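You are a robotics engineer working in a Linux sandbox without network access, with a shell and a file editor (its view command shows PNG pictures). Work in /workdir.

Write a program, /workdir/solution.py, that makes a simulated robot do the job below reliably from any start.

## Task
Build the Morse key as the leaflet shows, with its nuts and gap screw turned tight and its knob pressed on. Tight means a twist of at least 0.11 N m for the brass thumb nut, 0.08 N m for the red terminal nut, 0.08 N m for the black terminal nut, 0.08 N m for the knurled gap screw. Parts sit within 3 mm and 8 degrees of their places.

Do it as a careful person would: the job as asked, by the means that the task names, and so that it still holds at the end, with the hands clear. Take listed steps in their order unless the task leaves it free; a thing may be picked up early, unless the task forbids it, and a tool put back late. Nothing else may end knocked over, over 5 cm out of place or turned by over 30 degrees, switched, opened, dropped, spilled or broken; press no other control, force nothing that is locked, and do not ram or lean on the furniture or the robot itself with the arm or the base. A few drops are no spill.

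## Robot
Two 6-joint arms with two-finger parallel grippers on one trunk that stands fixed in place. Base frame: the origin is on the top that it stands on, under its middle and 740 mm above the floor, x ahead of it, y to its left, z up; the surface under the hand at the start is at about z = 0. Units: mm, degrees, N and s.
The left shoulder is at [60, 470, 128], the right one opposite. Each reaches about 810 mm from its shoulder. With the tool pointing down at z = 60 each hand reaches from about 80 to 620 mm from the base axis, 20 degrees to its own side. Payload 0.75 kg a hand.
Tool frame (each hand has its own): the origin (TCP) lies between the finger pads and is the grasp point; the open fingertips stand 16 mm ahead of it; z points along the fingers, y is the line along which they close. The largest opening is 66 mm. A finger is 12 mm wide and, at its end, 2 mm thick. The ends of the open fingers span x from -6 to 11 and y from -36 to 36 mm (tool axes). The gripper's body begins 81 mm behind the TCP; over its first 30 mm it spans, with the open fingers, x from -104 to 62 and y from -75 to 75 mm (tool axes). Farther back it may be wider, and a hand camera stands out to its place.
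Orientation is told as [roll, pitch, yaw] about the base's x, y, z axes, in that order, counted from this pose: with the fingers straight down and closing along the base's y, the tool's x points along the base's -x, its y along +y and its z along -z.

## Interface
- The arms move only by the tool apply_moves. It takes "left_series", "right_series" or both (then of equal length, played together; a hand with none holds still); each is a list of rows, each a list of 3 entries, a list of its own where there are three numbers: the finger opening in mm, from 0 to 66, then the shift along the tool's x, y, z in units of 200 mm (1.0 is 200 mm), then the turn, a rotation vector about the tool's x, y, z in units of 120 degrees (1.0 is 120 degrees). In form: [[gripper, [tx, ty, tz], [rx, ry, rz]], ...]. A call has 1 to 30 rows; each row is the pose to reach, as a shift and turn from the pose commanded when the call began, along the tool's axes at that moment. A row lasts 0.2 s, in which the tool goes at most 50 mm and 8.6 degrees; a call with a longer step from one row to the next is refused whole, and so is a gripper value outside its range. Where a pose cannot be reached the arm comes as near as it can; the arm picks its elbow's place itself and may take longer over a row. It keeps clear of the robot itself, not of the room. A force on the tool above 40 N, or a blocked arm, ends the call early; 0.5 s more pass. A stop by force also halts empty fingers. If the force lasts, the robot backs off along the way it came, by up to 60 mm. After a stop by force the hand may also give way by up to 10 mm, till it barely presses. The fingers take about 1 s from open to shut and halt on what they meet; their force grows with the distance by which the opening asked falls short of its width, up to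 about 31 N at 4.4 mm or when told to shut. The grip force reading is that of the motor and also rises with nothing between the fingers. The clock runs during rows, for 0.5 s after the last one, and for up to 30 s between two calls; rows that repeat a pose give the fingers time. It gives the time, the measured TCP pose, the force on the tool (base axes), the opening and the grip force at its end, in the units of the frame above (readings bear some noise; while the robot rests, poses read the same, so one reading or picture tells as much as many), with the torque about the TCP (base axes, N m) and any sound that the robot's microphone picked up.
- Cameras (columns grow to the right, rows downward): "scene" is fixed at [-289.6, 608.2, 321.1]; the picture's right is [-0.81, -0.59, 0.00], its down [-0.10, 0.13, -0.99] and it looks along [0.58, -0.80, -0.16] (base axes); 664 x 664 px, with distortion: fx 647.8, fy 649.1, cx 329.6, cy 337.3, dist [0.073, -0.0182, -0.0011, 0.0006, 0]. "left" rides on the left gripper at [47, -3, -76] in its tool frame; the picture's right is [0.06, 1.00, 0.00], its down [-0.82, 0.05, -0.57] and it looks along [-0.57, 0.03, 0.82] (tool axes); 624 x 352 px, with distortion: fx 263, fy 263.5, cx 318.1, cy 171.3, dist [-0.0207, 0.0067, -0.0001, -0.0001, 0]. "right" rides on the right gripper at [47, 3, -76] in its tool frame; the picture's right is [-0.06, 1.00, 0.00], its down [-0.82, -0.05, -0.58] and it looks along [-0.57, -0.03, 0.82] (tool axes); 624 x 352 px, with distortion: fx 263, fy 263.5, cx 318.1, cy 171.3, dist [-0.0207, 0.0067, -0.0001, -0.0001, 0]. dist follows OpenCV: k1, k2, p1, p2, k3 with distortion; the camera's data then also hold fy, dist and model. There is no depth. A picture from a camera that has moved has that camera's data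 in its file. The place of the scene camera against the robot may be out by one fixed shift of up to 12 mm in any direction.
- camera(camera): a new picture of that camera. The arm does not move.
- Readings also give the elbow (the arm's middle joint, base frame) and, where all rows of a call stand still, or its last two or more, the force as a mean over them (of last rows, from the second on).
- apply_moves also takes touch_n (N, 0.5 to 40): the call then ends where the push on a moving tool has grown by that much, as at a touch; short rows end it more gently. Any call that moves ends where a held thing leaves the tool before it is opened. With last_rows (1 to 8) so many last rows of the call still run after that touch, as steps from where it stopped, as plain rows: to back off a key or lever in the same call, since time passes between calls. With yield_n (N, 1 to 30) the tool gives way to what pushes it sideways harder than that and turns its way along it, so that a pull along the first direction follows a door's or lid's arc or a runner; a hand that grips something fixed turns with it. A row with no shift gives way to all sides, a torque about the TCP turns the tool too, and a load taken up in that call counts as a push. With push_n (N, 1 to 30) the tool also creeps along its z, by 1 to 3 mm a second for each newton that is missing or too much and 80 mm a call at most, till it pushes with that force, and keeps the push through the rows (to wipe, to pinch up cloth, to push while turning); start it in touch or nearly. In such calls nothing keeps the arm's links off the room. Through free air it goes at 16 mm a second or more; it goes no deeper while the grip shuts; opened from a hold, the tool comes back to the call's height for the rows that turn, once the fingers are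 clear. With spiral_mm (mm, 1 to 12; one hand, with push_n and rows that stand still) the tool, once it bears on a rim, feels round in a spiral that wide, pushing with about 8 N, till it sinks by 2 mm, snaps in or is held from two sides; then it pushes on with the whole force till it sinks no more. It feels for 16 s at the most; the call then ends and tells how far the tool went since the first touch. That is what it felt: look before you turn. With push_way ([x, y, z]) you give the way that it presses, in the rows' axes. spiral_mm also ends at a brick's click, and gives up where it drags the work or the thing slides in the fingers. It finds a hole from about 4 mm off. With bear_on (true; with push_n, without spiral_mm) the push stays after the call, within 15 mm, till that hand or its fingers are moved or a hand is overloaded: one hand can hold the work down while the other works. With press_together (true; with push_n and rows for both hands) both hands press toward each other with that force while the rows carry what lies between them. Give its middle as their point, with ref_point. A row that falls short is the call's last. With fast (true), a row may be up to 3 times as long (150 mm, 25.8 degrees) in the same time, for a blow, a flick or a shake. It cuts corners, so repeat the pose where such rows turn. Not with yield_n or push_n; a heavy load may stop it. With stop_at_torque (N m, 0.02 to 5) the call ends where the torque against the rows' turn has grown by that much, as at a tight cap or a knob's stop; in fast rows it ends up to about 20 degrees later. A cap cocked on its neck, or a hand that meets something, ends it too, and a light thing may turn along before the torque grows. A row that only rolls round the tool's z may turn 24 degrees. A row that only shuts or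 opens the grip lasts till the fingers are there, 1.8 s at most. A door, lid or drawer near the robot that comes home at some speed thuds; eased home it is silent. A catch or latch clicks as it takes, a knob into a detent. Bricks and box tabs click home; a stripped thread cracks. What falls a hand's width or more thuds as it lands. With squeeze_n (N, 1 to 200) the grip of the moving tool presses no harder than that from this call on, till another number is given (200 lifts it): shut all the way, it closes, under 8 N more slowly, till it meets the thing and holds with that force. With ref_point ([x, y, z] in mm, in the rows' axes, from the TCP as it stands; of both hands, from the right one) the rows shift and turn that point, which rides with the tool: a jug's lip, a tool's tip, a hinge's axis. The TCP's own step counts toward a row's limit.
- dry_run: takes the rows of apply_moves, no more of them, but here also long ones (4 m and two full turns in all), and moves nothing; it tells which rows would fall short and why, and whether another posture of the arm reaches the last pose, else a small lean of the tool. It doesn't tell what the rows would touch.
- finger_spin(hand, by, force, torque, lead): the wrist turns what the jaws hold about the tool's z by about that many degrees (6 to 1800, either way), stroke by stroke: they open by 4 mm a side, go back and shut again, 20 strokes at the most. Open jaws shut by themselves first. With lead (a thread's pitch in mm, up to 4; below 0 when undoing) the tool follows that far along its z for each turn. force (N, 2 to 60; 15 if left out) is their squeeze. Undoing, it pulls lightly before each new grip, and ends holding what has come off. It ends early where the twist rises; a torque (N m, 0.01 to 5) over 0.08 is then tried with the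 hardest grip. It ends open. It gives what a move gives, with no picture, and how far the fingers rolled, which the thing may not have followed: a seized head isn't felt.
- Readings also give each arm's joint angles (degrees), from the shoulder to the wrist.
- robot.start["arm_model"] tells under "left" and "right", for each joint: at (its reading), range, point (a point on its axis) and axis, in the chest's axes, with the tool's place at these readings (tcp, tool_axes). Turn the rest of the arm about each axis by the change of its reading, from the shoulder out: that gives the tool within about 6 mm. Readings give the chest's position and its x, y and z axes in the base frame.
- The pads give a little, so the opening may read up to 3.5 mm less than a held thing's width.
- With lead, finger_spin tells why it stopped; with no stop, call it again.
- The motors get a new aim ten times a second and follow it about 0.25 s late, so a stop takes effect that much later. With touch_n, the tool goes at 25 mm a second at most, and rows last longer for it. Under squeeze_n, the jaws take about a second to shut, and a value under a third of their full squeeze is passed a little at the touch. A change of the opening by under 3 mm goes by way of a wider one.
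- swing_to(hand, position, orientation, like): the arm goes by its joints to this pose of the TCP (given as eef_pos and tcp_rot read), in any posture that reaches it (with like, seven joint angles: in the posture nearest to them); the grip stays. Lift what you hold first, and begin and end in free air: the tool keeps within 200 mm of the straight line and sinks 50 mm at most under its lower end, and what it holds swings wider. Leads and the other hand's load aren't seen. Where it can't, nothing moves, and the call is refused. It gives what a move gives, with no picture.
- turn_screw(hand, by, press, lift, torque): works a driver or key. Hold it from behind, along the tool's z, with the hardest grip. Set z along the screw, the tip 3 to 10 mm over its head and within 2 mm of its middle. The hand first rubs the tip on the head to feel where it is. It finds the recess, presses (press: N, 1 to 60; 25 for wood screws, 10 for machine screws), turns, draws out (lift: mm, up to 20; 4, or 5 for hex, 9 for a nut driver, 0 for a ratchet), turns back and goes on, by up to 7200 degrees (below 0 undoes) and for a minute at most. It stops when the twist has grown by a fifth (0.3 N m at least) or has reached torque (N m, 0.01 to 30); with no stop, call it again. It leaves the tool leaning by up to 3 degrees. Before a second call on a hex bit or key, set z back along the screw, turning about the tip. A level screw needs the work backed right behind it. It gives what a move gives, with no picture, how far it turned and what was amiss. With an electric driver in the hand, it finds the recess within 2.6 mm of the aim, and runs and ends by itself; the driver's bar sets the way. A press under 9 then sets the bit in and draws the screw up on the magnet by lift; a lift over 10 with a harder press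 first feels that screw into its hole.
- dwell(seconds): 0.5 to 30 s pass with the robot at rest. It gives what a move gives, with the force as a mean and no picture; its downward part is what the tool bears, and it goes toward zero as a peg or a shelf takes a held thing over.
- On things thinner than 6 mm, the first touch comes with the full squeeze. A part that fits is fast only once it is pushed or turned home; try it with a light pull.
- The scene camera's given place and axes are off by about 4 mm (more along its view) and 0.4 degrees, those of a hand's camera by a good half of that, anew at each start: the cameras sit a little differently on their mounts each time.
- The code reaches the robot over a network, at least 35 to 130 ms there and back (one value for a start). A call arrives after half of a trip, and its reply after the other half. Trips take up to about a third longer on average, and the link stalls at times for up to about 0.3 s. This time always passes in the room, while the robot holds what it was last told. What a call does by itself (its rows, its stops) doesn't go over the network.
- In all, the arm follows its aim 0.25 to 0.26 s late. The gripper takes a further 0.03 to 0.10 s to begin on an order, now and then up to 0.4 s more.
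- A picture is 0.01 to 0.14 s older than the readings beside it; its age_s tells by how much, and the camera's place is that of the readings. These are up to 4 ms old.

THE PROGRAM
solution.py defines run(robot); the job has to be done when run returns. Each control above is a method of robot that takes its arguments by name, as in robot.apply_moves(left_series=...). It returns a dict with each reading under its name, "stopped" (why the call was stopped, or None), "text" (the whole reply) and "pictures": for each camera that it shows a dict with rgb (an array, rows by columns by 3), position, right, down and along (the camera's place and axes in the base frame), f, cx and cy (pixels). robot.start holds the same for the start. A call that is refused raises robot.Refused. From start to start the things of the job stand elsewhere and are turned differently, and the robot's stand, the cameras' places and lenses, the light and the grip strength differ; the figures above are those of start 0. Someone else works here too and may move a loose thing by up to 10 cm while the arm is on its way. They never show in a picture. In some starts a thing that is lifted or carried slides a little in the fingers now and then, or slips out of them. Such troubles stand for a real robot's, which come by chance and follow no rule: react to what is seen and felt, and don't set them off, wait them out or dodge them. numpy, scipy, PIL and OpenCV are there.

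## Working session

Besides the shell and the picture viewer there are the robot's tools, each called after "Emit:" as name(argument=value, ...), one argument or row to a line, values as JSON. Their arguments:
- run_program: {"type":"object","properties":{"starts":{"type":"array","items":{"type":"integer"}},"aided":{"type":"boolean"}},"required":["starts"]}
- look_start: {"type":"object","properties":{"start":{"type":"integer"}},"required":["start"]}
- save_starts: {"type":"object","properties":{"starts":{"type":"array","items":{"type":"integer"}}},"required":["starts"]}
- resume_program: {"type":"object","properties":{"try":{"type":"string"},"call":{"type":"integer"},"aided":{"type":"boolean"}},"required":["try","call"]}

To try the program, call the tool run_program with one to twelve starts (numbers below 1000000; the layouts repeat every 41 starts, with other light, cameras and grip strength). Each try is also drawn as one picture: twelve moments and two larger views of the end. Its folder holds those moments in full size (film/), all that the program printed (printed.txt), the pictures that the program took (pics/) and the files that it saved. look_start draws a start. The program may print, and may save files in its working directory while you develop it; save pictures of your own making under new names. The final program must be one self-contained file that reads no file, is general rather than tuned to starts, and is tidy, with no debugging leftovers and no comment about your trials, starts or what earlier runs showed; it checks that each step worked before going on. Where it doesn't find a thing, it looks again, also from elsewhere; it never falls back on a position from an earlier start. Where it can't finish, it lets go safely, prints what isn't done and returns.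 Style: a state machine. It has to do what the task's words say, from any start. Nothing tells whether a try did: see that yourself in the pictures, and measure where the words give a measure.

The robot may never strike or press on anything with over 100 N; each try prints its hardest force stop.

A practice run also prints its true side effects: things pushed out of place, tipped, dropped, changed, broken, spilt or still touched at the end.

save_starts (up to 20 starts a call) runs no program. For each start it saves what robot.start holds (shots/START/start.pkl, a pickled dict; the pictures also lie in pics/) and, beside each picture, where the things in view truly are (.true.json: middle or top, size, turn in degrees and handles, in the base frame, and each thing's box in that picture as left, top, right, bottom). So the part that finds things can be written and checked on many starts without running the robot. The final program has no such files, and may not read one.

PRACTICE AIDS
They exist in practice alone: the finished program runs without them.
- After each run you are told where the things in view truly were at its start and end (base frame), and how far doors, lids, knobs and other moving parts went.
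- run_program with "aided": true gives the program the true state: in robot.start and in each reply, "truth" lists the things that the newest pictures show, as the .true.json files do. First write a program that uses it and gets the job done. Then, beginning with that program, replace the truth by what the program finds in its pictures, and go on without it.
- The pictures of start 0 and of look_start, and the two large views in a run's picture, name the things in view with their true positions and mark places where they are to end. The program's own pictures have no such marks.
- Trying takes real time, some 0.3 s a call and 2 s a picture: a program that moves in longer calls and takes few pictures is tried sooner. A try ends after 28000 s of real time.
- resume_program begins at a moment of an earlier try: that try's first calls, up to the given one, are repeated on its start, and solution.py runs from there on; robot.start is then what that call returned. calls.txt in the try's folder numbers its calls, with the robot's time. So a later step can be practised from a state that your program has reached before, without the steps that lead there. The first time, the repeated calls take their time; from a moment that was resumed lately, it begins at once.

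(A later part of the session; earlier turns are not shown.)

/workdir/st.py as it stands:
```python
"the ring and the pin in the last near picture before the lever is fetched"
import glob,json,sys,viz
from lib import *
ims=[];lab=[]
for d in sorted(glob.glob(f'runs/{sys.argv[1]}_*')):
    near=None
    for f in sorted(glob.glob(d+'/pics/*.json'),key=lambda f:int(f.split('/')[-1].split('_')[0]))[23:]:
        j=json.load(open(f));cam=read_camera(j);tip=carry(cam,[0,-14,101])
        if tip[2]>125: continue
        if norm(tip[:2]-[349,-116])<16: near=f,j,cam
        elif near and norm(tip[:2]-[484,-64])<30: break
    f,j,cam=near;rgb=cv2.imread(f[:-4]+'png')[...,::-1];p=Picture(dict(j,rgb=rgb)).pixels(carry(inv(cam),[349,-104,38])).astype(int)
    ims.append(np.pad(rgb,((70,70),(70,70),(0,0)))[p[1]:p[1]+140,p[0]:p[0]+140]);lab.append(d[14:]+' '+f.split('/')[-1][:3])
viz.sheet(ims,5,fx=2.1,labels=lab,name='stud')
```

Emit:
run_program(
  starts=[498,499,500,501,502,503,504,507,508,509,511,513],
)

```text
start 498: the program ran to its end; ended at 1416 s after 955 calls; force stops 0; side effects: none; picture: runs/051_start498/film.png
truly, at the start (base frame, mm): contact stud middle [434.0, 48.0, 16.0], turned 125.0 degrees; coil spring middle [263.0, -36.0, 16.0], turned 65.0 degrees; key lever middle [484.0, -64.0, 32.0], turned -90.0 degrees; bearing bridge middle [419.0, 126.0, 22.0], turned -90.0 degrees; finger disc middle [444.0, -239.0, 21.0], turned -90.0 degrees; brass thumb nut middle [258.0, -78.0, 16.0], turned 133.0 degrees; brass thumb nut middle [322.0, 91.0, 16.0], turned -153.0 degrees; knurled gap screw middle [254.0, -303.0, 25.0], turned 6.0 degrees; red terminal nut middle [492.0, -210.0, 18.0], turned -67.0 degrees; black terminal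 nut middle [379.0, -369.0, 9.0], turned -179.0 degrees; key base middle [349.0, -60.0, 43.0], turned -90.0 degrees; green work board middle [374.0, -64.0, 14.0], turned -90.0 degrees; morse key leaflet middle [646.0, -75.0, 133.0], turned -90.0 degrees; green t-shirt middle [328.0, -518.0, 42.0]; orange t-shirt middle [278.0, 398.0, 51.0]
truly, at the end (base frame, mm): key lever middle [349.0, -70.0, 58.0], turned -91.0 degrees; bearing bridge middle [349.0, -45.0, 60.0], turned 0.0 degrees; finger disc middle [348.0, -131.0, 57.0], turned 160.0 degrees; brass thumb nut middle [378.0, -45.0, 70.0], turned 117.0 degrees; brass thumb nut middle [322.0, -45.0, 70.0], turned 167.0 degrees; knurled gap screw middle [351.0, -9.0, 55.0], turned -16.0 degrees; key knob middle [348.0, -131.0, 73.0], turned -64.0 degrees; red terminal nut middle [317.0, 23.0, 46.0], turned -7.0 degrees; black terminal nut middle [381.0, 23.0, 46.0], turned 24.0 degrees; orange t-shirt middle [278.0, 398.0, 51.0]; green t-shirt middle [328.0, -518.0, 42.0]; folded blue t-shirt middle [583.0, 387.0, 29.0], turned -89.0 degrees; folded blue t-shirt middle [588.0, 393.0, 10.0], turned -91.0 degrees; key base middle [350.0, -61.0, 43.0], turned -90.0 degrees; green work board middle [375.0, -65.0, 14.0], turned -90.0 degrees; morse key leaflet middle [646.0, -75.0, 133.0], turned -90.0 degrees
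coil spring: done
contact stud: done
lever: done
bridge: done
brass thumb nut: done
brass thumb nut: done
gap screw: done
finger disc: done
knob: done
black terminal nut: done
red terminal nut: done
The Morse key is built.

start 499: the program ran to its end; ended at 1278 s after 635 calls; force stops 0; side effects: none; picture: runs/051_start499/film.png
truly, at the start (base frame, mm): contact stud middle [522.0, -99.0, 16.0], turned -109.0 degrees; coil spring middle [375.0, 123.0, 16.0], turned -112.0 degrees; key lever middle [484.0, -64.0, 32.0], turned -90.0 degrees; bearing bridge middle [419.0, 126.0, 22.0], turned -90.0 degrees; finger disc middle [444.0, -239.0, 21.0], turned -90.0 degrees; brass thumb nut middle [375.0, 81.0, 16.0], turned -105.0 degrees; brass thumb nut middle [146.0, 30.0, 7.0], turned 17.0 degrees; knurled gap screw middle [203.0, -210.0, 16.0], turned 153.0 degrees; key knob middle [470.0, -317.0, 23.0], turned -88.0 degrees; red terminal nut middle [154.0, -118.0, 9.0], turned 150.0 degrees; black terminal nut middle [230.0, -92.0, 18.0], turned 169.0 degrees; key base middle [349.0, -60.0, 43.0], turned -90.0 degrees; green work board middle [374.0, -64.0, 14.0], turned -90.0 degrees; green t-shirt middle [328.0, -518.0, 42.0]; morse key leaflet middle [649.0, -26.0, 133.0], turned -89.0 degrees; orange t-shirt middle [278.0, 398.0, 51.0]
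truly, at the end (base frame, mm): contact stud middle [349.0, -114.0, 39.0], turned 41.0 degrees; coil spring middle [349.0, -84.0, 38.0], turned -168.0 degrees; key lever middle [444.0, -84.0, 22.0], turned -58.0 degrees; bearing bridge middle [419.0, 126.0, 22.0], turned -90.0 degrees; finger disc middle [444.0, -239.0, 21.0], turned -90.0 degrees; brass thumb nut middle [375.0, 81.0, 16.0], turned -105.0 degrees; brass thumb nut middle [146.0, 30.0, 7.0], turned 17.0 degrees; knurled gap screw middle [203.0, -210.0, 16.0], turned 153.0 degrees; key knob middle [470.0, -317.0, 23.0], turned -88.0 degrees; red terminal nut middle [154.0, -118.0, 9.0], turned 150.0 degrees; black terminal nut middle [230.0, -92.0, 18.0], turned 169.0 degrees; orange t-shirt middle [278.0, 398.0, 51.0]; green t-shirt middle [328.0, -518.0, 42.0]; folded blue t-shirt middle [583.0, 387.0, 29.0], turned -89.0 degrees; folded blue t-shirt middle [588.0, 393.0, 10.0], turned -91.0 degrees; key base middle [349.0, -60.0, 43.0], turned -90.0 degrees
en
contact stud: not at the place where it was seen
contact stud: not at the place where it was seen
contact stud: not at the place where it was seen
contact stud: not at the place where it was seen
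contact stud: not at the place where it was seen
contact stud: not at the place where it was seen
contact stud: not at the place where it was seen
contact stud: not at the place where it was seen
contact stud: not at the place where it was seen
contact stud: the fingers didn't close on it
contact stud: not at the place where it was seen
contact stud: not at the place where it was seen
contact stud: not at the place where it was seen
contact stud: the fingers didn't close on it
contact stud: not at the place where it was seen
contact stud: the fingers didn't close on it
contact stud: not at the place where it was seen
contact stud: the fingers didn't close on it
contact stud: not at the place where it was seen
contact stud: not at the place where it was seen
contact stud: not at the place where it was seen
contact stud: not at the place where it was seen
contact stud: not at the place where it was seen
contact stud: not at the place where it was seen
contact stud: not at the place where it was seen
contact stud: not at the place where it was seen
contact stud: not at the place where it was seen
contact stud: not at the place where it was seen
contact stud: not at the place where it was seen
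contact stud: not at the place where it was seen
contact stud: not at the place where it was seen
contact stud: not at the place where it was seen
contact stud: not at the place where it was seen
contact stud: not at the place where it was seen
contact stud: not at the place where it was seen
contact stud: not at the place where it was seen
contact stud: not at the place where it was seen
contact stud: not at the place where it was seen
contact stud: not at the place where it was seen
contact stud: not at the place where it was seen
contact stud: not at the place where it was seen
contact stud: not at the place where it was seen
contact stud: not at the place where it was seen
contact stud: not at the place where it was seen
contact stud: it is gone
contact stud: not at the place where it was seen
contact stud: not at the place where it was seen
contact stud: the fingers didn't close on it
contact stud: not at the place where it was seen
Not done: contact stud, lever, bridge, brass thumb nut, brass thumb nut, gap screw, finger disc, knob, black terminal nut, red terminal nut

start 500: the program ran to its end; ended at 1489 s after 968 calls; force stops 0; side effects: none; picture: runs/051_start500/film.png
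truly, at the start (base frame, mm): contact stud middle [252.0, -85.0, 16.0], turned -2.0 degrees; coil spring middle [228.0, 110.0, 16.0], turned 21.0 degrees; key lever middle [484.0, -64.0, 32.0], turned -90.0 degrees; bearing bridge middle [419.0, 126.0, 22.0], turned -90.0 degrees; finger disc middle [444.0, -239.0, 21.0], turned -90.0 degrees; brass thumb nut middle [460.0, 208.0, 16.0], turned -88.0 degrees; brass thumb nut middle [128.0, 8.0, 7.0], turned -79.0 degrees; knurled gap screw middle [396.0, -288.0, 25.0], turned 164.0 degrees; key knob middle [140.0, -54.0, 14.0], turned -119.0 degrees; red terminal nut middle [361.0, -235.0, 18.0], turned 92.0 degrees; black terminal nut middle [234.0, -122.0, 18.0], turned 127.0 degrees; key base middle [349.0, -60.0, 43.0], turned -90.0 degrees; green work board middle [374.0, -64.0, 14.0], turned -90.0 degrees; morse key leaflet middle [665.0, -24.0, 133.0], turned -88.0 degrees; green t-shirt middle [329.0, -518.0, 42.0]; orange t-shirt middle [278.0, 398.0, 51.0]
truly, at the end (base frame, mm): coil spring middle [350.0, -85.0, 38.0], turned -6.0 degrees; key lever middle [350.0, -70.0, 58.0], turned -91.0 degrees; bearing bridge middle [350.0, -46.0, 60.0], turned 0.0 degrees; finger disc middle [349.0, -131.0, 57.0], turned 136.0 degrees; brass thumb nut middle [322.0, -45.0, 70.0], turned -168.0 degrees; brass thumb nut middle [378.0, -45.0, 70.0], turned 117.0 degrees; knurled gap screw middle [351.0, -9.0, 55.0], turned 90.0 degrees; key knob middle [349.0, -131.0, 73.0], turned 89.0 degrees; red terminal nut middle [317.0, 23.0, 46.0], turned 82.0 degrees; black terminal nut middle [381.0, 23.0, 46.0], turned 91.0 degrees; orange t-shirt middle [278.0, 398.0, 51.0]; green t-shirt middle [329.0, -518.0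, 42.0]; folded blue t-shirt middle [582.0, 387.0, 29.0], turned -89.0 degrees; folded blue t-shirt middle [588.0, 394.0, 10.0], turned -91.0 degrees; key base middle [350.0, -61.0, 43.0], turned -90.0 degrees; green work board middle [375.0, -64.0, 14.0], turned -90.0 degrees
coil spring: done
contact stud: done
lever: done
bridge: done
brass thumb nut: done
brass thumb nut: done
gap screw: it didn't go in
gap screw: done
finger disc: done
knob: done
black terminal nut: done
red terminal nut: done
The Morse key is built.

start 501: the program ran to its end; ended at 1390 s after 924 calls; force stops 0; side effects: none; picture: runs/051_start501/film.png
truly, at the start (base frame, mm): contact stud middle [487.0, 183.0, 16.0], turned 57.0 degrees; coil spring middle [465.0, 148.0, 16.0], turned -150.0 degrees; key lever middle [484.0, -64.0, 32.0], turned -90.0 degrees; bearing bridge middle [419.0, 126.0, 22.0], turned -90.0 degrees; finger disc middle [444.0, -239.0, 21.0], turned -90.0 degrees; brass thumb nut middle [477.0, 93.0, 16.0], turned 165.0 degrees; brass thumb nut middle [505.0, 46.0, 16.0], turned -62.0 degrees; knurled gap screw middle [520.0, -263.0, 25.0], turned 28.0 degrees; key knob middle [235.0, -147.0, 23.0], turned 77.0 degrees; red terminal nut middle [234.0, 39.0, 18.0], turned 13.0 degrees; black terminal nut middle [178.0, 31.0, 9.0], turned -39.0 degrees; key base middle [349.0, -60.0, 43.0], turned -90.0 degrees; green work board middle [374.0, -64.0, 14.0], turned -90.0 degrees; orange t-shirt middle [278.0, 398.0, 51.0]; morse key leaflet middle [669.0, -17.0, 133.0], turned -91.0 degrees; folded blue t-shirt middle [582.0, 387.0, 29.0], turned -89.0 degrees
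truly, at the end (base frame, mm): key lever middle [349.0, -68.0, 58.0], turned -90.0 degrees; bearing bridge middle [350.0, -44.0, 60.0], turned 0.0 degrees; finger disc middle [349.0, -129.0, 57.0], turned 164.0 degrees; brass thumb nut middle [321.0, -44.0, 70.0], turned 116.0 degrees; brass thumb nut middle [377.0, -43.0, 70.0], turned -83.0 degrees; knurled gap screw middle [349.0, -7.0, 55.0], turned 105.0 degrees; key knob middle [349.0, -129.0, 73.0], turned 63.0 degrees; red terminal nut middle [317.0, 24.0, 46.0], turned -151.0 degrees; black terminal nut middle [381.0, 25.0, 46.0], turned 113.0 degrees; orange t-shirt middle [278.0, 398.0, 51.0]; green t-shirt middle [329.0, -518.0, 42.0]; folded blue t-shirt middle [582.0, 387.0, 29.0], turned -89.0 degrees; folded blue t-shirt middle [588.0, 394.0, 10.0], turned -91.0 degrees; key base middle [349.0, -60.0, 43.0], turned -90.0 degrees; green work board middle [374.0, -64.0, 14.0], turned -90.0 degrees
coil spring: done
contact stud: done
lever: done
bridge: done
brass thumb nut: done
brass thumb nut: done
gap screw: done
finger disc: done
knob: done
black terminal nut: done
red terminal nut: done
The Morse key is built.

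start 502: the program ran to its end; ended at 1549 s after 982 calls; force stops 0; side effects: none; picture: runs/051_start502/film.png
truly, at the start (base frame, mm): contact stud middle [348.0, 194.0, 16.0], turned -178.0 degrees; coil spring middle [416.0, -160.0, 16.0], turned -76.0 degrees; key lever middle [484.0, -64.0, 32.0], turned -90.0 degrees; bearing bridge middle [419.0, 126.0, 22.0], turned -90.0 degrees; finger disc middle [444.0, -239.0, 21.0], turned -90.0 degrees; brass thumb nut middle [262.0, 186.0, 16.0], turned -9.0 degrees; knurled gap screw middle [179.0, -252.0, 16.0], turned -178.0 degrees; key knob middle [463.0, -310.0, 23.0], turned -75.0 degrees; red terminal nut middle [215.0, -200.0, 18.0], turned -122.0 degrees; black terminal nut middle [289.0, -334.0, 18.0], turned 32.0 degrees; key base middle [349.0, -60.0, 43.0], turned -90.0 degrees; green work board middle [374.0, -64.0, 14.0], turned -90.0 degrees; orange t-shirt middle [278.0, 398.0, 51.0]; green t-shirt middle [328.0, -518.0, 42.0]; morse key leaflet middle [663.0, -93.0, 133.0], turned -92.0 degrees
truly, at the end (base frame, mm): key lever middle [350.0, -70.0, 58.0], turned -91.0 degrees; bearing bridge middle [350.0, -45.0, 60.0], turned 0.0 degrees; finger disc middle [348.0, -130.0, 57.0], turned 162.0 degrees; brass thumb nut middle [322.0, -45.0, 70.0], turned 143.0 degrees; brass thumb nut middle [378.0, -45.0, 70.0], turned 13.0 degrees; knurled gap screw middle [351.0, -9.0, 55.0], turned -30.0 degrees; key knob middle [348.0, -131.0, 73.0], turned -166.0 degrees; red terminal nut middle [318.0, 23.0, 46.0], turned -177.0 degrees; black terminal nut middle [382.0, 23.0, 46.0], turned -104.0 degrees; orange t-shirt middle [278.0, 398.0, 51.0]; green t-shirt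 middle [328.0, -518.0, 42.0]; folded blue t-shirt middle [583.0, 387.0, 29.0], turned -89.0 degrees; folded blue t-shirt middle [588.0, 393.0, 10.0], turned -91.0 degrees; key base middle [350.0, -61.0, 43.0], turned -90.0 degrees; green work board middle [374.0, -64.0, 14.0], turned -90.0 degrees; morse key leaflet middle [663.0, -93.0, 133.0], turned -92.0 degrees
coil spring: done
contact stud: done
lever: done
bridge: done
brass thumb nut: done
brass thumb nut: done
gap screw: done
finger disc: done
knob: done
black terminal nut: done
red terminal nut: done
The Morse key is built.

start 503: the program ran to its end; ended at 1567 s after 1025 calls; force stops 0; side effects: none; picture: runs/051_start503/film.png
truly, at the start (base frame, mm): contact stud middle [235.0, -73.0, 16.0], turned 11.0 degrees; coil spring middle [543.0, -32.0, 7.0], turned 155.0 degrees; key lever middle [484.0, -64.0, 32.0], turned -90.0 degrees; bearing bridge middle [419.0, 126.0, 22.0], turned -90.0 degrees; finger disc middle [444.0, -239.0, 21.0], turned -90.0 degrees; brass thumb nut middle [171.0, -196.0, 7.0], turned -69.0 degrees; brass thumb nut middle [427.0, -13.0, 16.0], turned 63.0 degrees; knurled gap screw middle [269.0, 116.0, 25.0], turned 40.0 degrees; key knob middle [373.0, -229.0, 23.0], turned 17.0 degrees; red terminal nut middle [137.0, 1.0, 9.0], turned -124.0 degrees; black terminal nut middle [240.0, -174.0, 18.0], turned 135.0 degrees; key base middle [349.0, -60.0, 43.0], turned -90.0 degrees; green work board middle [374.0, -64.0, 14.0], turned -90.0 degrees; green t-shirt middle [329.0, -518.0, 42.0]; morse key leaflet middle [666.0, -94.0, 133.0], turned -90.0 degrees; orange t-shirt middle [278.0, 398.0, 51.0]
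truly, at the end (base frame, mm): key lever middle [349.0, -70.0, 58.0], turned -90.0 degrees; bearing bridge middle [349.0, -44.0, 60.0], turned 1.0 degrees; finger disc middle [348.0, -131.0, 57.0], turned 149.0 degrees; brass thumb nut middle [377.0, -44.0, 70.0], turned 117.0 degrees; brass thumb nut middle [321.0, -44.0, 70.0], turned 163.0 degrees; knurled gap screw middle [349.0, -9.0, 55.0], turned 42.0 degrees; key knob middle [349.0, -131.0, 73.0], turned -30.0 degrees; red terminal nut middle [317.0, 24.0, 46.0], turned -78.0 degrees; black terminal nut middle [381.0, 24.0, 46.0], turned 76.0 degrees; orange t-shirt middle [278.0, 398.0, 51.0]; green t-shirt middle [329.0, -518.0, 42.0]; folded blue t-shirt middle [582.0, 387.0, 29.0], turned -89.0 degrees; folded blue t-shirt middle [588.0, 394.0, 10.0], turned -91.0 degrees; key base middle [349.0, -60.0, 43.0], turned -90.0 degrees; green work board middle [374.0, -64.0, 14.0], turned -90.0 degrees
coil spring: it is gone
coil spring: it didn't stay in its place
coil spring: done
contact stud: done
lever: done
bridge: done
brass thumb nut: done
brass thumb nut: it is gone
brass thumb nut: not at the place where it was seen
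brass thumb nut: not at the place where it was seen
brass thumb nut: not at the place where it was seen
brass thumb nut: done
gap screw: done
finger disc: it didn't go in
finger disc: done
knob: done
black terminal nut: done
red terminal nut: done
The Morse key is built.

start 504: the program ran to its end; ended at 1509 s after 961 calls; force stops 0; side effects: none; picture: runs/051_start504/film.png
truly, at the start (base frame, mm): contact stud middle [237.0, 185.0, 16.0], turned 50.0 degrees; coil spring middle [486.0, 33.0, 16.0], turned -98.0 degrees; key lever middle [484.0, -64.0, 32.0], turned -90.0 degrees; bearing bridge middle [419.0, 126.0, 22.0], turned -90.0 degrees; finger disc middle [444.0, -239.0, 21.0], turned -90.0 degrees; brass thumb nut middle [424.0, 206.0, 16.0], turned -9.0 degrees; brass thumb nut middle [197.0, 202.0, 7.0], turned -145.0 degrees; knurled gap screw middle [208.0, -344.0, 16.0], turned -6.0 degrees; key knob middle [446.0, -326.0, 23.0], turned 20.0 degrees; red terminal nut middle [175.0, 1.0, 9.0], turned -126.0 degrees; black terminal nut middle [420.0, -187.0, 18.0], turned 161.0 degrees; key base middle [349.0, -60.0, 43.0], turned -90.0 degrees; green work board middle [374.0, -64.0, 14.0], turned -90.0 degrees; green t-shirt middle [328.0, -518.0, 42.0]; morse key leaflet middle [665.0, -24.0, 133.0], turned -90.0 degrees; orange t-shirt middle [278.0, 398.0, 51.0]
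truly, at the end (base frame, mm): key lever middle [349.0, -68.0, 58.0], turned -90.0 degrees; bearing bridge middle [350.0, -44.0, 60.0], turned -1.0 degrees; finger disc middle [349.0, -129.0, 57.0], turned 117.0 degrees; brass thumb nut middle [321.0, -44.0, 70.0], turned -8.0 degrees; brass thumb nut middle [377.0, -44.0, 70.0], turned 136.0 degrees; knurled gap screw middle [349.0, -7.0, 55.0], turned 154.0 degrees; key knob middle [349.0, -129.0, 73.0], turned 111.0 degrees; red terminal nut middle [317.0, 24.0, 46.0], turned 38.0 degrees; black terminal nut middle [381.0, 24.0, 46.0], turned -177.0 degrees; orange t-shirt middle [278.0, 398.0, 51.0]; green t-shirt middle [328.0, -518.0, 42.0]; folded blue t-shirt middle [583.0, 387.0, 29.0], turned -89.0 degrees; folded blue t-shirt middle [588.0, 393.0, 10.0], turned -91.0 degrees; key base middle [349.0, -60.0, 43.0], turned -90.0 degrees; green work board middle [374.0, -64.0, 14.0], turned -90.0 degrees
coil spring: done
contact stud: done
lever: done
bridge: done
brass thumb nut: done
brass thumb nut: done
gap screw: done
finger disc: done
knob: done
black terminal nut: done
red terminal nut: done
The Morse key is built.

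start 507: the program ran to its end; ended at 1437 s after 942 calls; force stops 0; side effects: none; picture: runs/051_start507/film.png
truly, at the start (base frame, mm): contact stud middle [268.0, -8.0, 16.0], turned -15.0 degrees; coil spring middle [194.0, -31.0, 7.0], turned -8.0 degrees; key lever middle [484.0, -64.0, 32.0], turned -90.0 degrees; bearing bridge middle [419.0, 126.0, 22.0], turned -90.0 degrees; finger disc middle [444.0, -239.0, 21.0], turned -90.0 degrees; brass thumb nut middle [284.0, 246.0, 7.0], turned 172.0 degrees; brass thumb nut middle [428.0, -84.0, 16.0], turned 88.0 degrees; knurled gap screw middle [170.0, -84.0, 16.0], turned 67.0 degrees; key knob middle [255.0, -110.0, 23.0], turned 163.0 degrees; red terminal nut middle [199.0, -302.0, 9.0], turned -144.0 degrees; black terminal nut middle [513.0, -268.0, 18.0], turned -137.0 degrees; key base middle [349.0, -60.0, 43.0], turned -90.0 degrees; green work board middle [374.0, -64.0, 14.0], turned -90.0 degrees; orange t-shirt middle [278.0, 398.0, 51.0]; morse key leaflet middle [661.0, -128.0, 133.0], turned -90.0 degrees; green t-shirt middle [329.0, -518.0, 42.0]
truly, at the end (base frame, mm): contact stud middle [350.0, -116.0, 38.0], turned -150.0 degrees; key lever middle [350.0, -70.0, 58.0], turned -91.0 degrees; bearing bridge middle [351.0, -45.0, 60.0], turned 0.0 degrees; finger disc middle [349.0, -130.0, 57.0], turned 162.0 degrees; brass thumb nut middle [378.0, -45.0, 70.0], turned -7.0 degrees; brass thumb nut middle [322.0, -45.0, 70.0], turned -167.0 degrees; knurled gap screw middle [351.0, -9.0, 55.0], turned -30.0 degrees; key knob middle [348.0, -131.0, 73.0], turned -108.0 degrees; red terminal nut middle [318.0, 23.0, 46.0], turned -40.0 degrees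; black terminal nut middle [382.0, 23.0, 46.0], turned -109.0 degrees; orange t-shirt middle [278.0, 398.0, 51.0]; green t-shirt middle [329.0, -518.0, 42.0]; folded blue t-shirt middle [582.0, 387.0, 29.0], turned -89.0 degrees; folded blue t-shirt middle [588.0, 394.0, 10.0], turned -91.0 degrees; key base middle [350.0, -61.0, 43.0], turned -90.0 degrees; green work board middle [375.0, -64.0, 14.0], turned -90.0 degrees
coil spring: not at the place where it was seen
coil spring: not at the place where it was seen
coil spring: done
contact stud: done
lever: done
bridge: done
brass thumb nut: done
brass thumb nut: done
gap screw: done
finger disc: done
knob: done
black terminal nut: done
red terminal nut: done
The Morse key is built.

start 508: the program ran to its end; ended at 1401 s after 978 calls; force stops 0; side effects: none; picture: runs/051_start508/film.png
truly, at the start (base frame, mm): contact stud middle [179.0, -206.0, 7.0], turned 60.0 degrees; coil spring middle [198.0, 159.0, 7.0], turned 85.0 degrees; key lever middle [484.0, -64.0, 32.0], turned -90.0 degrees; bearing bridge middle [419.0, 126.0, 22.0], turned -90.0 degrees; finger disc middle [444.0, -239.0, 21.0], turned -90.0 degrees; brass thumb nut middle [432.0, -85.0, 16.0], turned -80.0 degrees; brass thumb nut middle [247.0, -179.0, 16.0], turned -162.0 degrees; knurled gap screw middle [260.0, -126.0, 25.0], turned 53.0 degrees; key knob middle [352.0, -344.0, 23.0], turned 105.0 degrees; red terminal nut middle [256.0, -14.0, 18.0], turned 126.0 degrees; black terminal nut middle [59.0, -139.0, 9.0], turned 176.0 degrees; orange t-shirt middle [278.0, 398.0, 51.0]; folded blue t-shirt middle [582.0, 387.0, 29.0], turned -89.0 degrees; folded blue t-shirt middle [588.0, 394.0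, 10.0], turned -91.0 degrees; grey caddy middle [319.0, 688.0, 21.0], turned -90.0 degrees; green t-shirt middle [329.0, -518.0, 42.0]
truly, at the end (base frame, mm): contact stud middle [349.0, -116.0, 38.0], turned 45.0 degrees; coil spring middle [349.0, -83.0, 38.0], turned 40.0 degrees; key lever middle [349.0, -69.0, 58.0], turned -90.0 degrees; bearing bridge middle [349.0, -43.0, 60.0], turned 0.0 degrees; finger disc middle [349.0, -129.0, 57.0], turned 163.0 degrees; brass thumb nut middle [377.0, -44.0, 70.0], turned -98.0 degrees; brass thumb nut middle [321.0, -44.0, 70.0], turned 33.0 degrees; knurled gap screw middle [349.0, -8.0, 55.0], turned 108.0 degrees; key knob middle [349.0, -130.0, 73.0], turned -167.0 degrees; red terminal nut middle [317.0, 24.0, 46.0], turned -131.0 degrees; black terminal nut middle [381.0, 24.0, 46.0], turned 71.0 degrees; orange t-shirt middle [278.0, 398.0, 51.0]; green t-shirt middle [329.0, -518.0, 42.0]; folded blue t-shirt middle [582.0, 387.0, 29.0], turned -89.0 degrees; folded blue t-shirt middle [588.0, 394.0, 10.0], turned -91.0 degrees; key base middle [349.0, -60.0, 43.0], turned -90.0 degrees
coil spring: done
contact stud: done
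lever: done
bridge: done
brass thumb nut: done
brass thumb nut: done
gap screw: done
finger disc: done
knob: done
black terminal nut: done
red terminal nut: done
The Morse key is built.

start 509: the program ran to its end; ended at 1574 s after 1065 calls; force stops 0; side effects: none; picture: runs/051_start509/film.png
truly, at the start (base frame, mm): contact stud middle [227.0, 77.0, 16.0], turned 144.0 degrees; coil spring middle [359.0, 204.0, 16.0], turned 104.0 degrees; key lever middle [484.0, -64.0, 32.0], turned -90.0 degrees; bearing bridge middle [419.0, 126.0, 22.0], turned -90.0 degrees; finger disc middle [444.0, -239.0, 21.0], turned -90.0 degrees; brass thumb nut middle [259.0, -47.0, 16.0], turned 146.0 degrees; brass thumb nut middle [161.0, -24.0, 7.0], turned 137.0 degrees; knurled gap screw middle [322.0, -243.0, 25.0], turned -22.0 degrees; key knob middle [175.0, -152.0, 14.0], turned -42.0 degrees; red terminal nut middle [508.0, -239.0, 18.0], turned -159.0 degrees; black terminal nut middle [257.0, -334.0, 18.0], turned 104.0 degrees; key base middle [349.0, -60.0, 43.0], turned -90.0 degrees; green t-shirt middle [328.0, -518.0, 42.0]; green work board middle [374.0, -64.0, 14.0], turned -90.0 degrees; morse key leaflet middle [665.0, -84.0, 133.0], turned -90.0 degrees; orange t-shirt middle [278.0, 398.0, 51.0]
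truly, at the end (base frame, mm): key lever middle [350.0, -68.0, 58.0], turned -91.0 degrees; bearing bridge middle [350.0, -44.0, 60.0], turned 0.0 degrees; finger disc middle [349.0, -129.0, 57.0], turned 153.0 degrees; brass thumb nut middle [322.0, -44.0, 70.0], turned -87.0 degrees; brass thumb nut middle [378.0, -44.0, 70.0], turned 81.0 degrees; knurled gap screw middle [351.0, -7.0, 55.0], turned -20.0 degrees; key knob middle [349.0, -130.0, 73.0], turned 45.0 degrees; red terminal nut middle [318.0, 24.0, 46.0], turned -99.0 degrees; black terminal nut middle [382.0, 25.0, 46.0], turned -68.0 degrees; orange t-shirt middle [278.0, 398.0, 51.0]; green t-shirt middle [329.0, -517.0, 41.0]; folded blue t-shirt middle [583.0, 387.0, 29.0], turned -89.0 degrees; folded blue t-shirt middle [588.0, 393.0, 10.0], turned -91.0 degrees; key base middle [350.0, -60.0, 43.0], turned -90.0 degrees; green work board middle [375.0, -64.0, 14.0], turned -90.0 degrees; morse key leaflet middle [665.0, -84.0, 133.0], turned -90.0 degrees
coil spring: done
contact stud: it didn't go in
contact stud: it didn't go in
contact stud: done
lever: stopped in row 2 (right hand): the held thing left the tool; the commanded pose is now the measured one
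lever: it has left the fingers
lever: done
bridge: done
brass thumb nut: done
brass thumb nut: done
gap screw: it is gone
gap screw: not at the place where it was seen
gap screw: the fingers didn't close on it
gap screw: done
finger disc: done
knob: done
black terminal nut: done
red terminal nut: done
The Morse key is built.

start 511: the program ran to its end; ended at 14060 s after 7840 calls; force stops 0; side effects: none; picture: runs/051_start511/film.png
truly, at the start (base frame, mm): contact stud middle [468.0, 35.0, 16.0], turned 163.0 degrees; coil spring middle [197.0, 90.0, 7.0], turned -16.0 degrees; key lever middle [484.0, -64.0, 32.0], turned -90.0 degrees; bearing bridge middle [419.0, 126.0, 22.0], turned -90.0 degrees; finger disc middle [444.0, -239.0, 21.0], turned -90.0 degrees; brass thumb nut middle [476.0, -191.0, 16.0], turned 176.0 degrees; brass thumb nut middle [351.0, 197.0, 16.0], turned 82.0 degrees; knurled gap screw middle [182.0, -239.0, 16.0], turned 10.0 degrees; key knob middle [137.0, -24.0, 14.0], turned -62.0 degrees; red terminal nut middle [226.0, 13.0, 18.0], turned 126.0 degrees; black terminal nut middle [265.0, -150.0, 18.0], turned -105.0 degrees; key base middle [349.0, -60.0, 43.0], turned -90.0 degrees; green work board middle [374.0, -64.0, 14.0], turned -90.0 degrees; orange t-shirt middle [278.0, 398.0, 51.0]; green t-shirt middle [328.0, -518.0, 42.0]; morse key leaflet middle [659.0, -64.0, 133.0], turned -90.0 degrees
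truly, at the end (base frame, mm): contact stud middle [356.0, -111.0, 38.0], turned 11.0 degrees; coil spring middle [356.0, -79.0, 38.0], turned 73.0 degrees; key lever middle [356.0, -64.0, 58.0], turned -89.0 degrees; bearing bridge middle [357.0, -40.0, 60.0], turned -1.0 degrees; finger disc middle [450.0, -235.0, 21.0], turned -90.0 degrees; brass thumb nut middle [385.0, -39.0, 71.0], turned 31.0 degrees; brass thumb nut middle [328.0, -39.0, 70.0], turned -77.0 degrees; knurled gap screw middle [182.0, -239.0, 16.0], turned 10.0 degrees; key knob middle [137.0, -24.0, 14.0], turned -62.0 degrees; red terminal nut middle [232.0, 17.0, 18.0], turned 126.0 degrees; black terminal nut middle [271.0, -146.0, 18.0], turned -105.0 degrees; orange t-shirt middle [278.0, 398.0, 51.0]; green t-shirt middle [328.0, -518.0, 42.0]; folded blue t-shirt middle [583.0, 387.0, 29.0], turned -89.0 degrees; folded blue t-shirt middle [588.0, 393.0, 10.0], turned -91.0 degrees; key base middle [356.0, -55.0, 43.0], turned -90.0 degrees
coil spring: done
contact stud: done
lever: done
bridge: done
brass thumb nut: it didn't stay in its place
brass thumb nut: not at the place where it was seen
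brass thumb nut: not at the place where it was seen
brass thumb nut: done
brass thumb nut: not at the place where it was seen
brass thumb nut: not at the place where it was seen
brass thumb nut: not at the place where it was seen
brass thumb nut: not at the place where it was seen
brass thumb nut: not at the place where it was seen
brass thumb nut: not at the place where it was seen
brass thumb nut: it is gone
brass thumb nut: it is gone
brass thumb nut: it is gone
brass thumb nut: the fingers didn't close on it
brass thumb nut: not at the place where it was seen
brass thumb nut: not at the place where it was seen
brass thumb nut: not at the place where it was seen
brass thumb nut: not at the place where it was seen
brass thumb nut: not at the place where it was seen
brass thumb nut: not at the place where it was seen
brass thumb nut: not at the place where it was seen
brass thumb nut: not at the place where it was seen
brass thumb nut: not at the place where it was seen
Not done: brass thumb nut, gap screw, finger disc, knob, black terminal nut, red terminal nut

start 513: the program ran to its end; ended at 1589 s after 1036 calls; force stops 0; side effects: none; picture: runs/051_start513/film.png
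truly, at the start (base frame, mm): contact stud middle [232.0, 181.0, 16.0], turned 103.0 degrees; coil spring middle [369.0, 150.0, 16.0], turned 152.0 degrees; key lever middle [484.0, -64.0, 32.0], turned -90.0 degrees; bearing bridge middle [419.0, 126.0, 22.0], turned -90.0 degrees; finger disc middle [444.0, -239.0, 21.0], turned -90.0 degrees; brass thumb nut middle [283.0, -202.0, 16.0], turned -167.0 degrees; brass thumb nut middle [476.0, 38.0, 16.0], turned 40.0 degrees; knurled gap screw middle [276.0, -69.0, 25.0], turned 118.0 degrees; key knob middle [412.0, -346.0, 23.0], turned -171.0 degrees; red terminal nut middle [198.0, -89.0, 9.0], turned 1.0 degrees; black terminal nut middle [391.0, -193.0, 18.0], turned -143.0 degrees; key base middle [349.0, -60.0, 43.0], turned -90.0 degrees; green work board middle [374.0, -64.0, 14.0], turned -90.0 degrees; orange t-shirt middle [278.0, 398.0, 51.0]; morse key leaflet middle [661.0, -89.0, 133.0], turned -90.0 degrees; green t-shirt middle [329.0, -518.0, 42.0]
truly, at the end (base frame, mm): key lever middle [349.0, -69.0, 58.0], turned -91.0 degrees; bearing bridge middle [349.0, -44.0, 60.0], turned 0.0 degrees; finger disc middle [349.0, -130.0, 57.0], turned 165.0 degrees; brass thumb nut middle [321.0, -44.0, 70.0], turned 26.0 degrees; brass thumb nut middle [377.0, -44.0, 70.0], turned 169.0 degrees; knurled gap screw middle [350.0, -8.0, 55.0], turned 178.0 degrees; key knob middle [349.0, -130.0, 73.0], turned -81.0 degrees; red terminal nut middle [317.0, 24.0, 46.0], turned 125.0 degrees; black terminal nut middle [381.0, 24.0, 46.0], turned -157.0 degrees; orange t-shirt middle [278.0, 398.0, 51.0]; green t-shirt middle [329.0, -518.0, 42.0]; folded blue t-shirt middle [582.0, 387.0, 29.0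], turned -89.0 degrees; folded blue t-shirt middle [588.0, 394.0, 10.0], turned -91.0 degrees; key base middle [349.0, -60.0, 43.0], turned -90.0 degrees; green work board middle [374.0, -64.0, 14.0], turned -90.0 degrees; morse key leaflet middle [661.0, -89.0, 133.0], turned -90.0 degrees
coil spring: done
contact stud: done
lever: done
bridge: done
brass thumb nut: done
brass thumb nut: it didn't stay in its place
brass thumb nut: done
gap screw: done
finger disc: done
knob: done
black terminal nut: done
red terminal nut: done
The Morse key is built.
```

```bash
cd /workdir; cmp solution.py keep/sol_051.py && echo same; ls runs | tail -14; cut -c1-200 runs/051_start499/printed.txt | head -70
```

```text
same
050_start477
050_start488
051_start498
051_start499
051_start500
051_start501
051_start502
051_start503
051_start504
051_start507
051_start508
051_start509
051_start511
051_start513
coil spring: done
contact stud: it is gone
contact stud: it didn't stay in its place
contact stud: the fingers didn't close on it
contact stud: not at the place where it was seen
contact stud: not at the place where it was seen
contact stud: not at the place where it was seen
contact stud: not at the place where it was seen
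contact stud: not at the place where it was seen
contact stud: not at the place where it was seen
contact stud: not at the place where it was seen
contact stud: not at the place where it was seen
contact stud: not at the place where it was seen
contact stud: not at the place where it was seen
contact stud: not at the place where it was seen
contact stud: not at the place where it was seen
contact stud: not at the place where it was seen
contact stud: not at the place where it was seen
contact stud: not at the place where it was seen
contact stud: not at the place where it was seen
contact stud: not at the place where it was seen
contact stud: not at the place where it was seen
contact stud: not at the place where it was seen
contact stud: not at the place where it was seen
contact stud: not at the place where it was seen
contact stud: not at the place where it was seen
contact stud: not at the place where it was seen
contact stud: not at the place where it was seen
contact stud: the fingers didn't close on it
contact stud: not at the place where it was seen
contact stud: not at the place where it was seen
contact stud: not at the place where it was seen
contact stud: the fingers didn't close on it
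contact stud: not at the place where it was seen
contact stud: the fingers didn't close on it
contact stud: not at the place where it was seen
contact stud: the fingers didn't close on it
contact stud: not at the place where it was seen
contact stud: not at the place where it was seen
contact stud: not at the place where it was seen
contact stud: not at the place where it was seen
contact stud: not at the place where it was seen
contact stud: not at the place where it was seen
contact stud: not at the place where it was seen
contact stud: not at the place where it was seen
contact stud: not at the place where it was seen
contact stud: not at the place where it was seen
contact stud: not at the place where it was seen
contact stud: not at the place where it was seen
contact stud: not at the place where it was seen
contact stud: not at the place where it was seen
contact stud: not at the place where it was seen
contact stud: not at the place where it was seen
contact stud: not at the place where it was seen
contact stud: not at the place where it was seen
contact stud: not at the place where it was seen
contact stud: not at the place where it was seen
contact stud: not at the place where it was seen
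contact stud: not at the place where it was seen
contact stud: not at the place where it was seen
contact stud: not at the place where it was seen
contact stud: not at the place where it was seen
contact stud: not at the place where it was seen
contact stud: it is gone
contact stud: not at the place where it was seen
contact stud: not at the place where it was seen
contact stud: the fingers didn't close on it
contact stud: not at the place where it was seen
Not done: contact stud, lever, bridge, brass thumb nut, brass thumb nut, gap screw, finger disc, knob, black terminal nut, red terminal nut
```

```bash
cd /workdir; cut -c1-200 runs/051_start511/printed.txt | uniq -c | head -50; wc -l runs/051_start511/printed.txt; timeout 100 python3 st.py 051 | head -30
```

```text
      1 coil spring: done
      1 contact stud: done
      1 lever: done
      1 bridge: done
      1 brass thumb nut: it didn't stay in its place
      2 brass thumb nut: not at the place where it was seen
      1 brass thumb nut: done
      6 brass thumb nut: not at the place where it was seen
      3 brass thumb nut: it is gone
      1 brass thumb nut: the fingers didn't close on it
      9 brass thumb nut: not at the place where it was seen
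      1 Not done: brass thumb nut, gap screw, finger disc, knob, black terminal nut, red terminal nut
28 runs/051_start511/printed.txt
```

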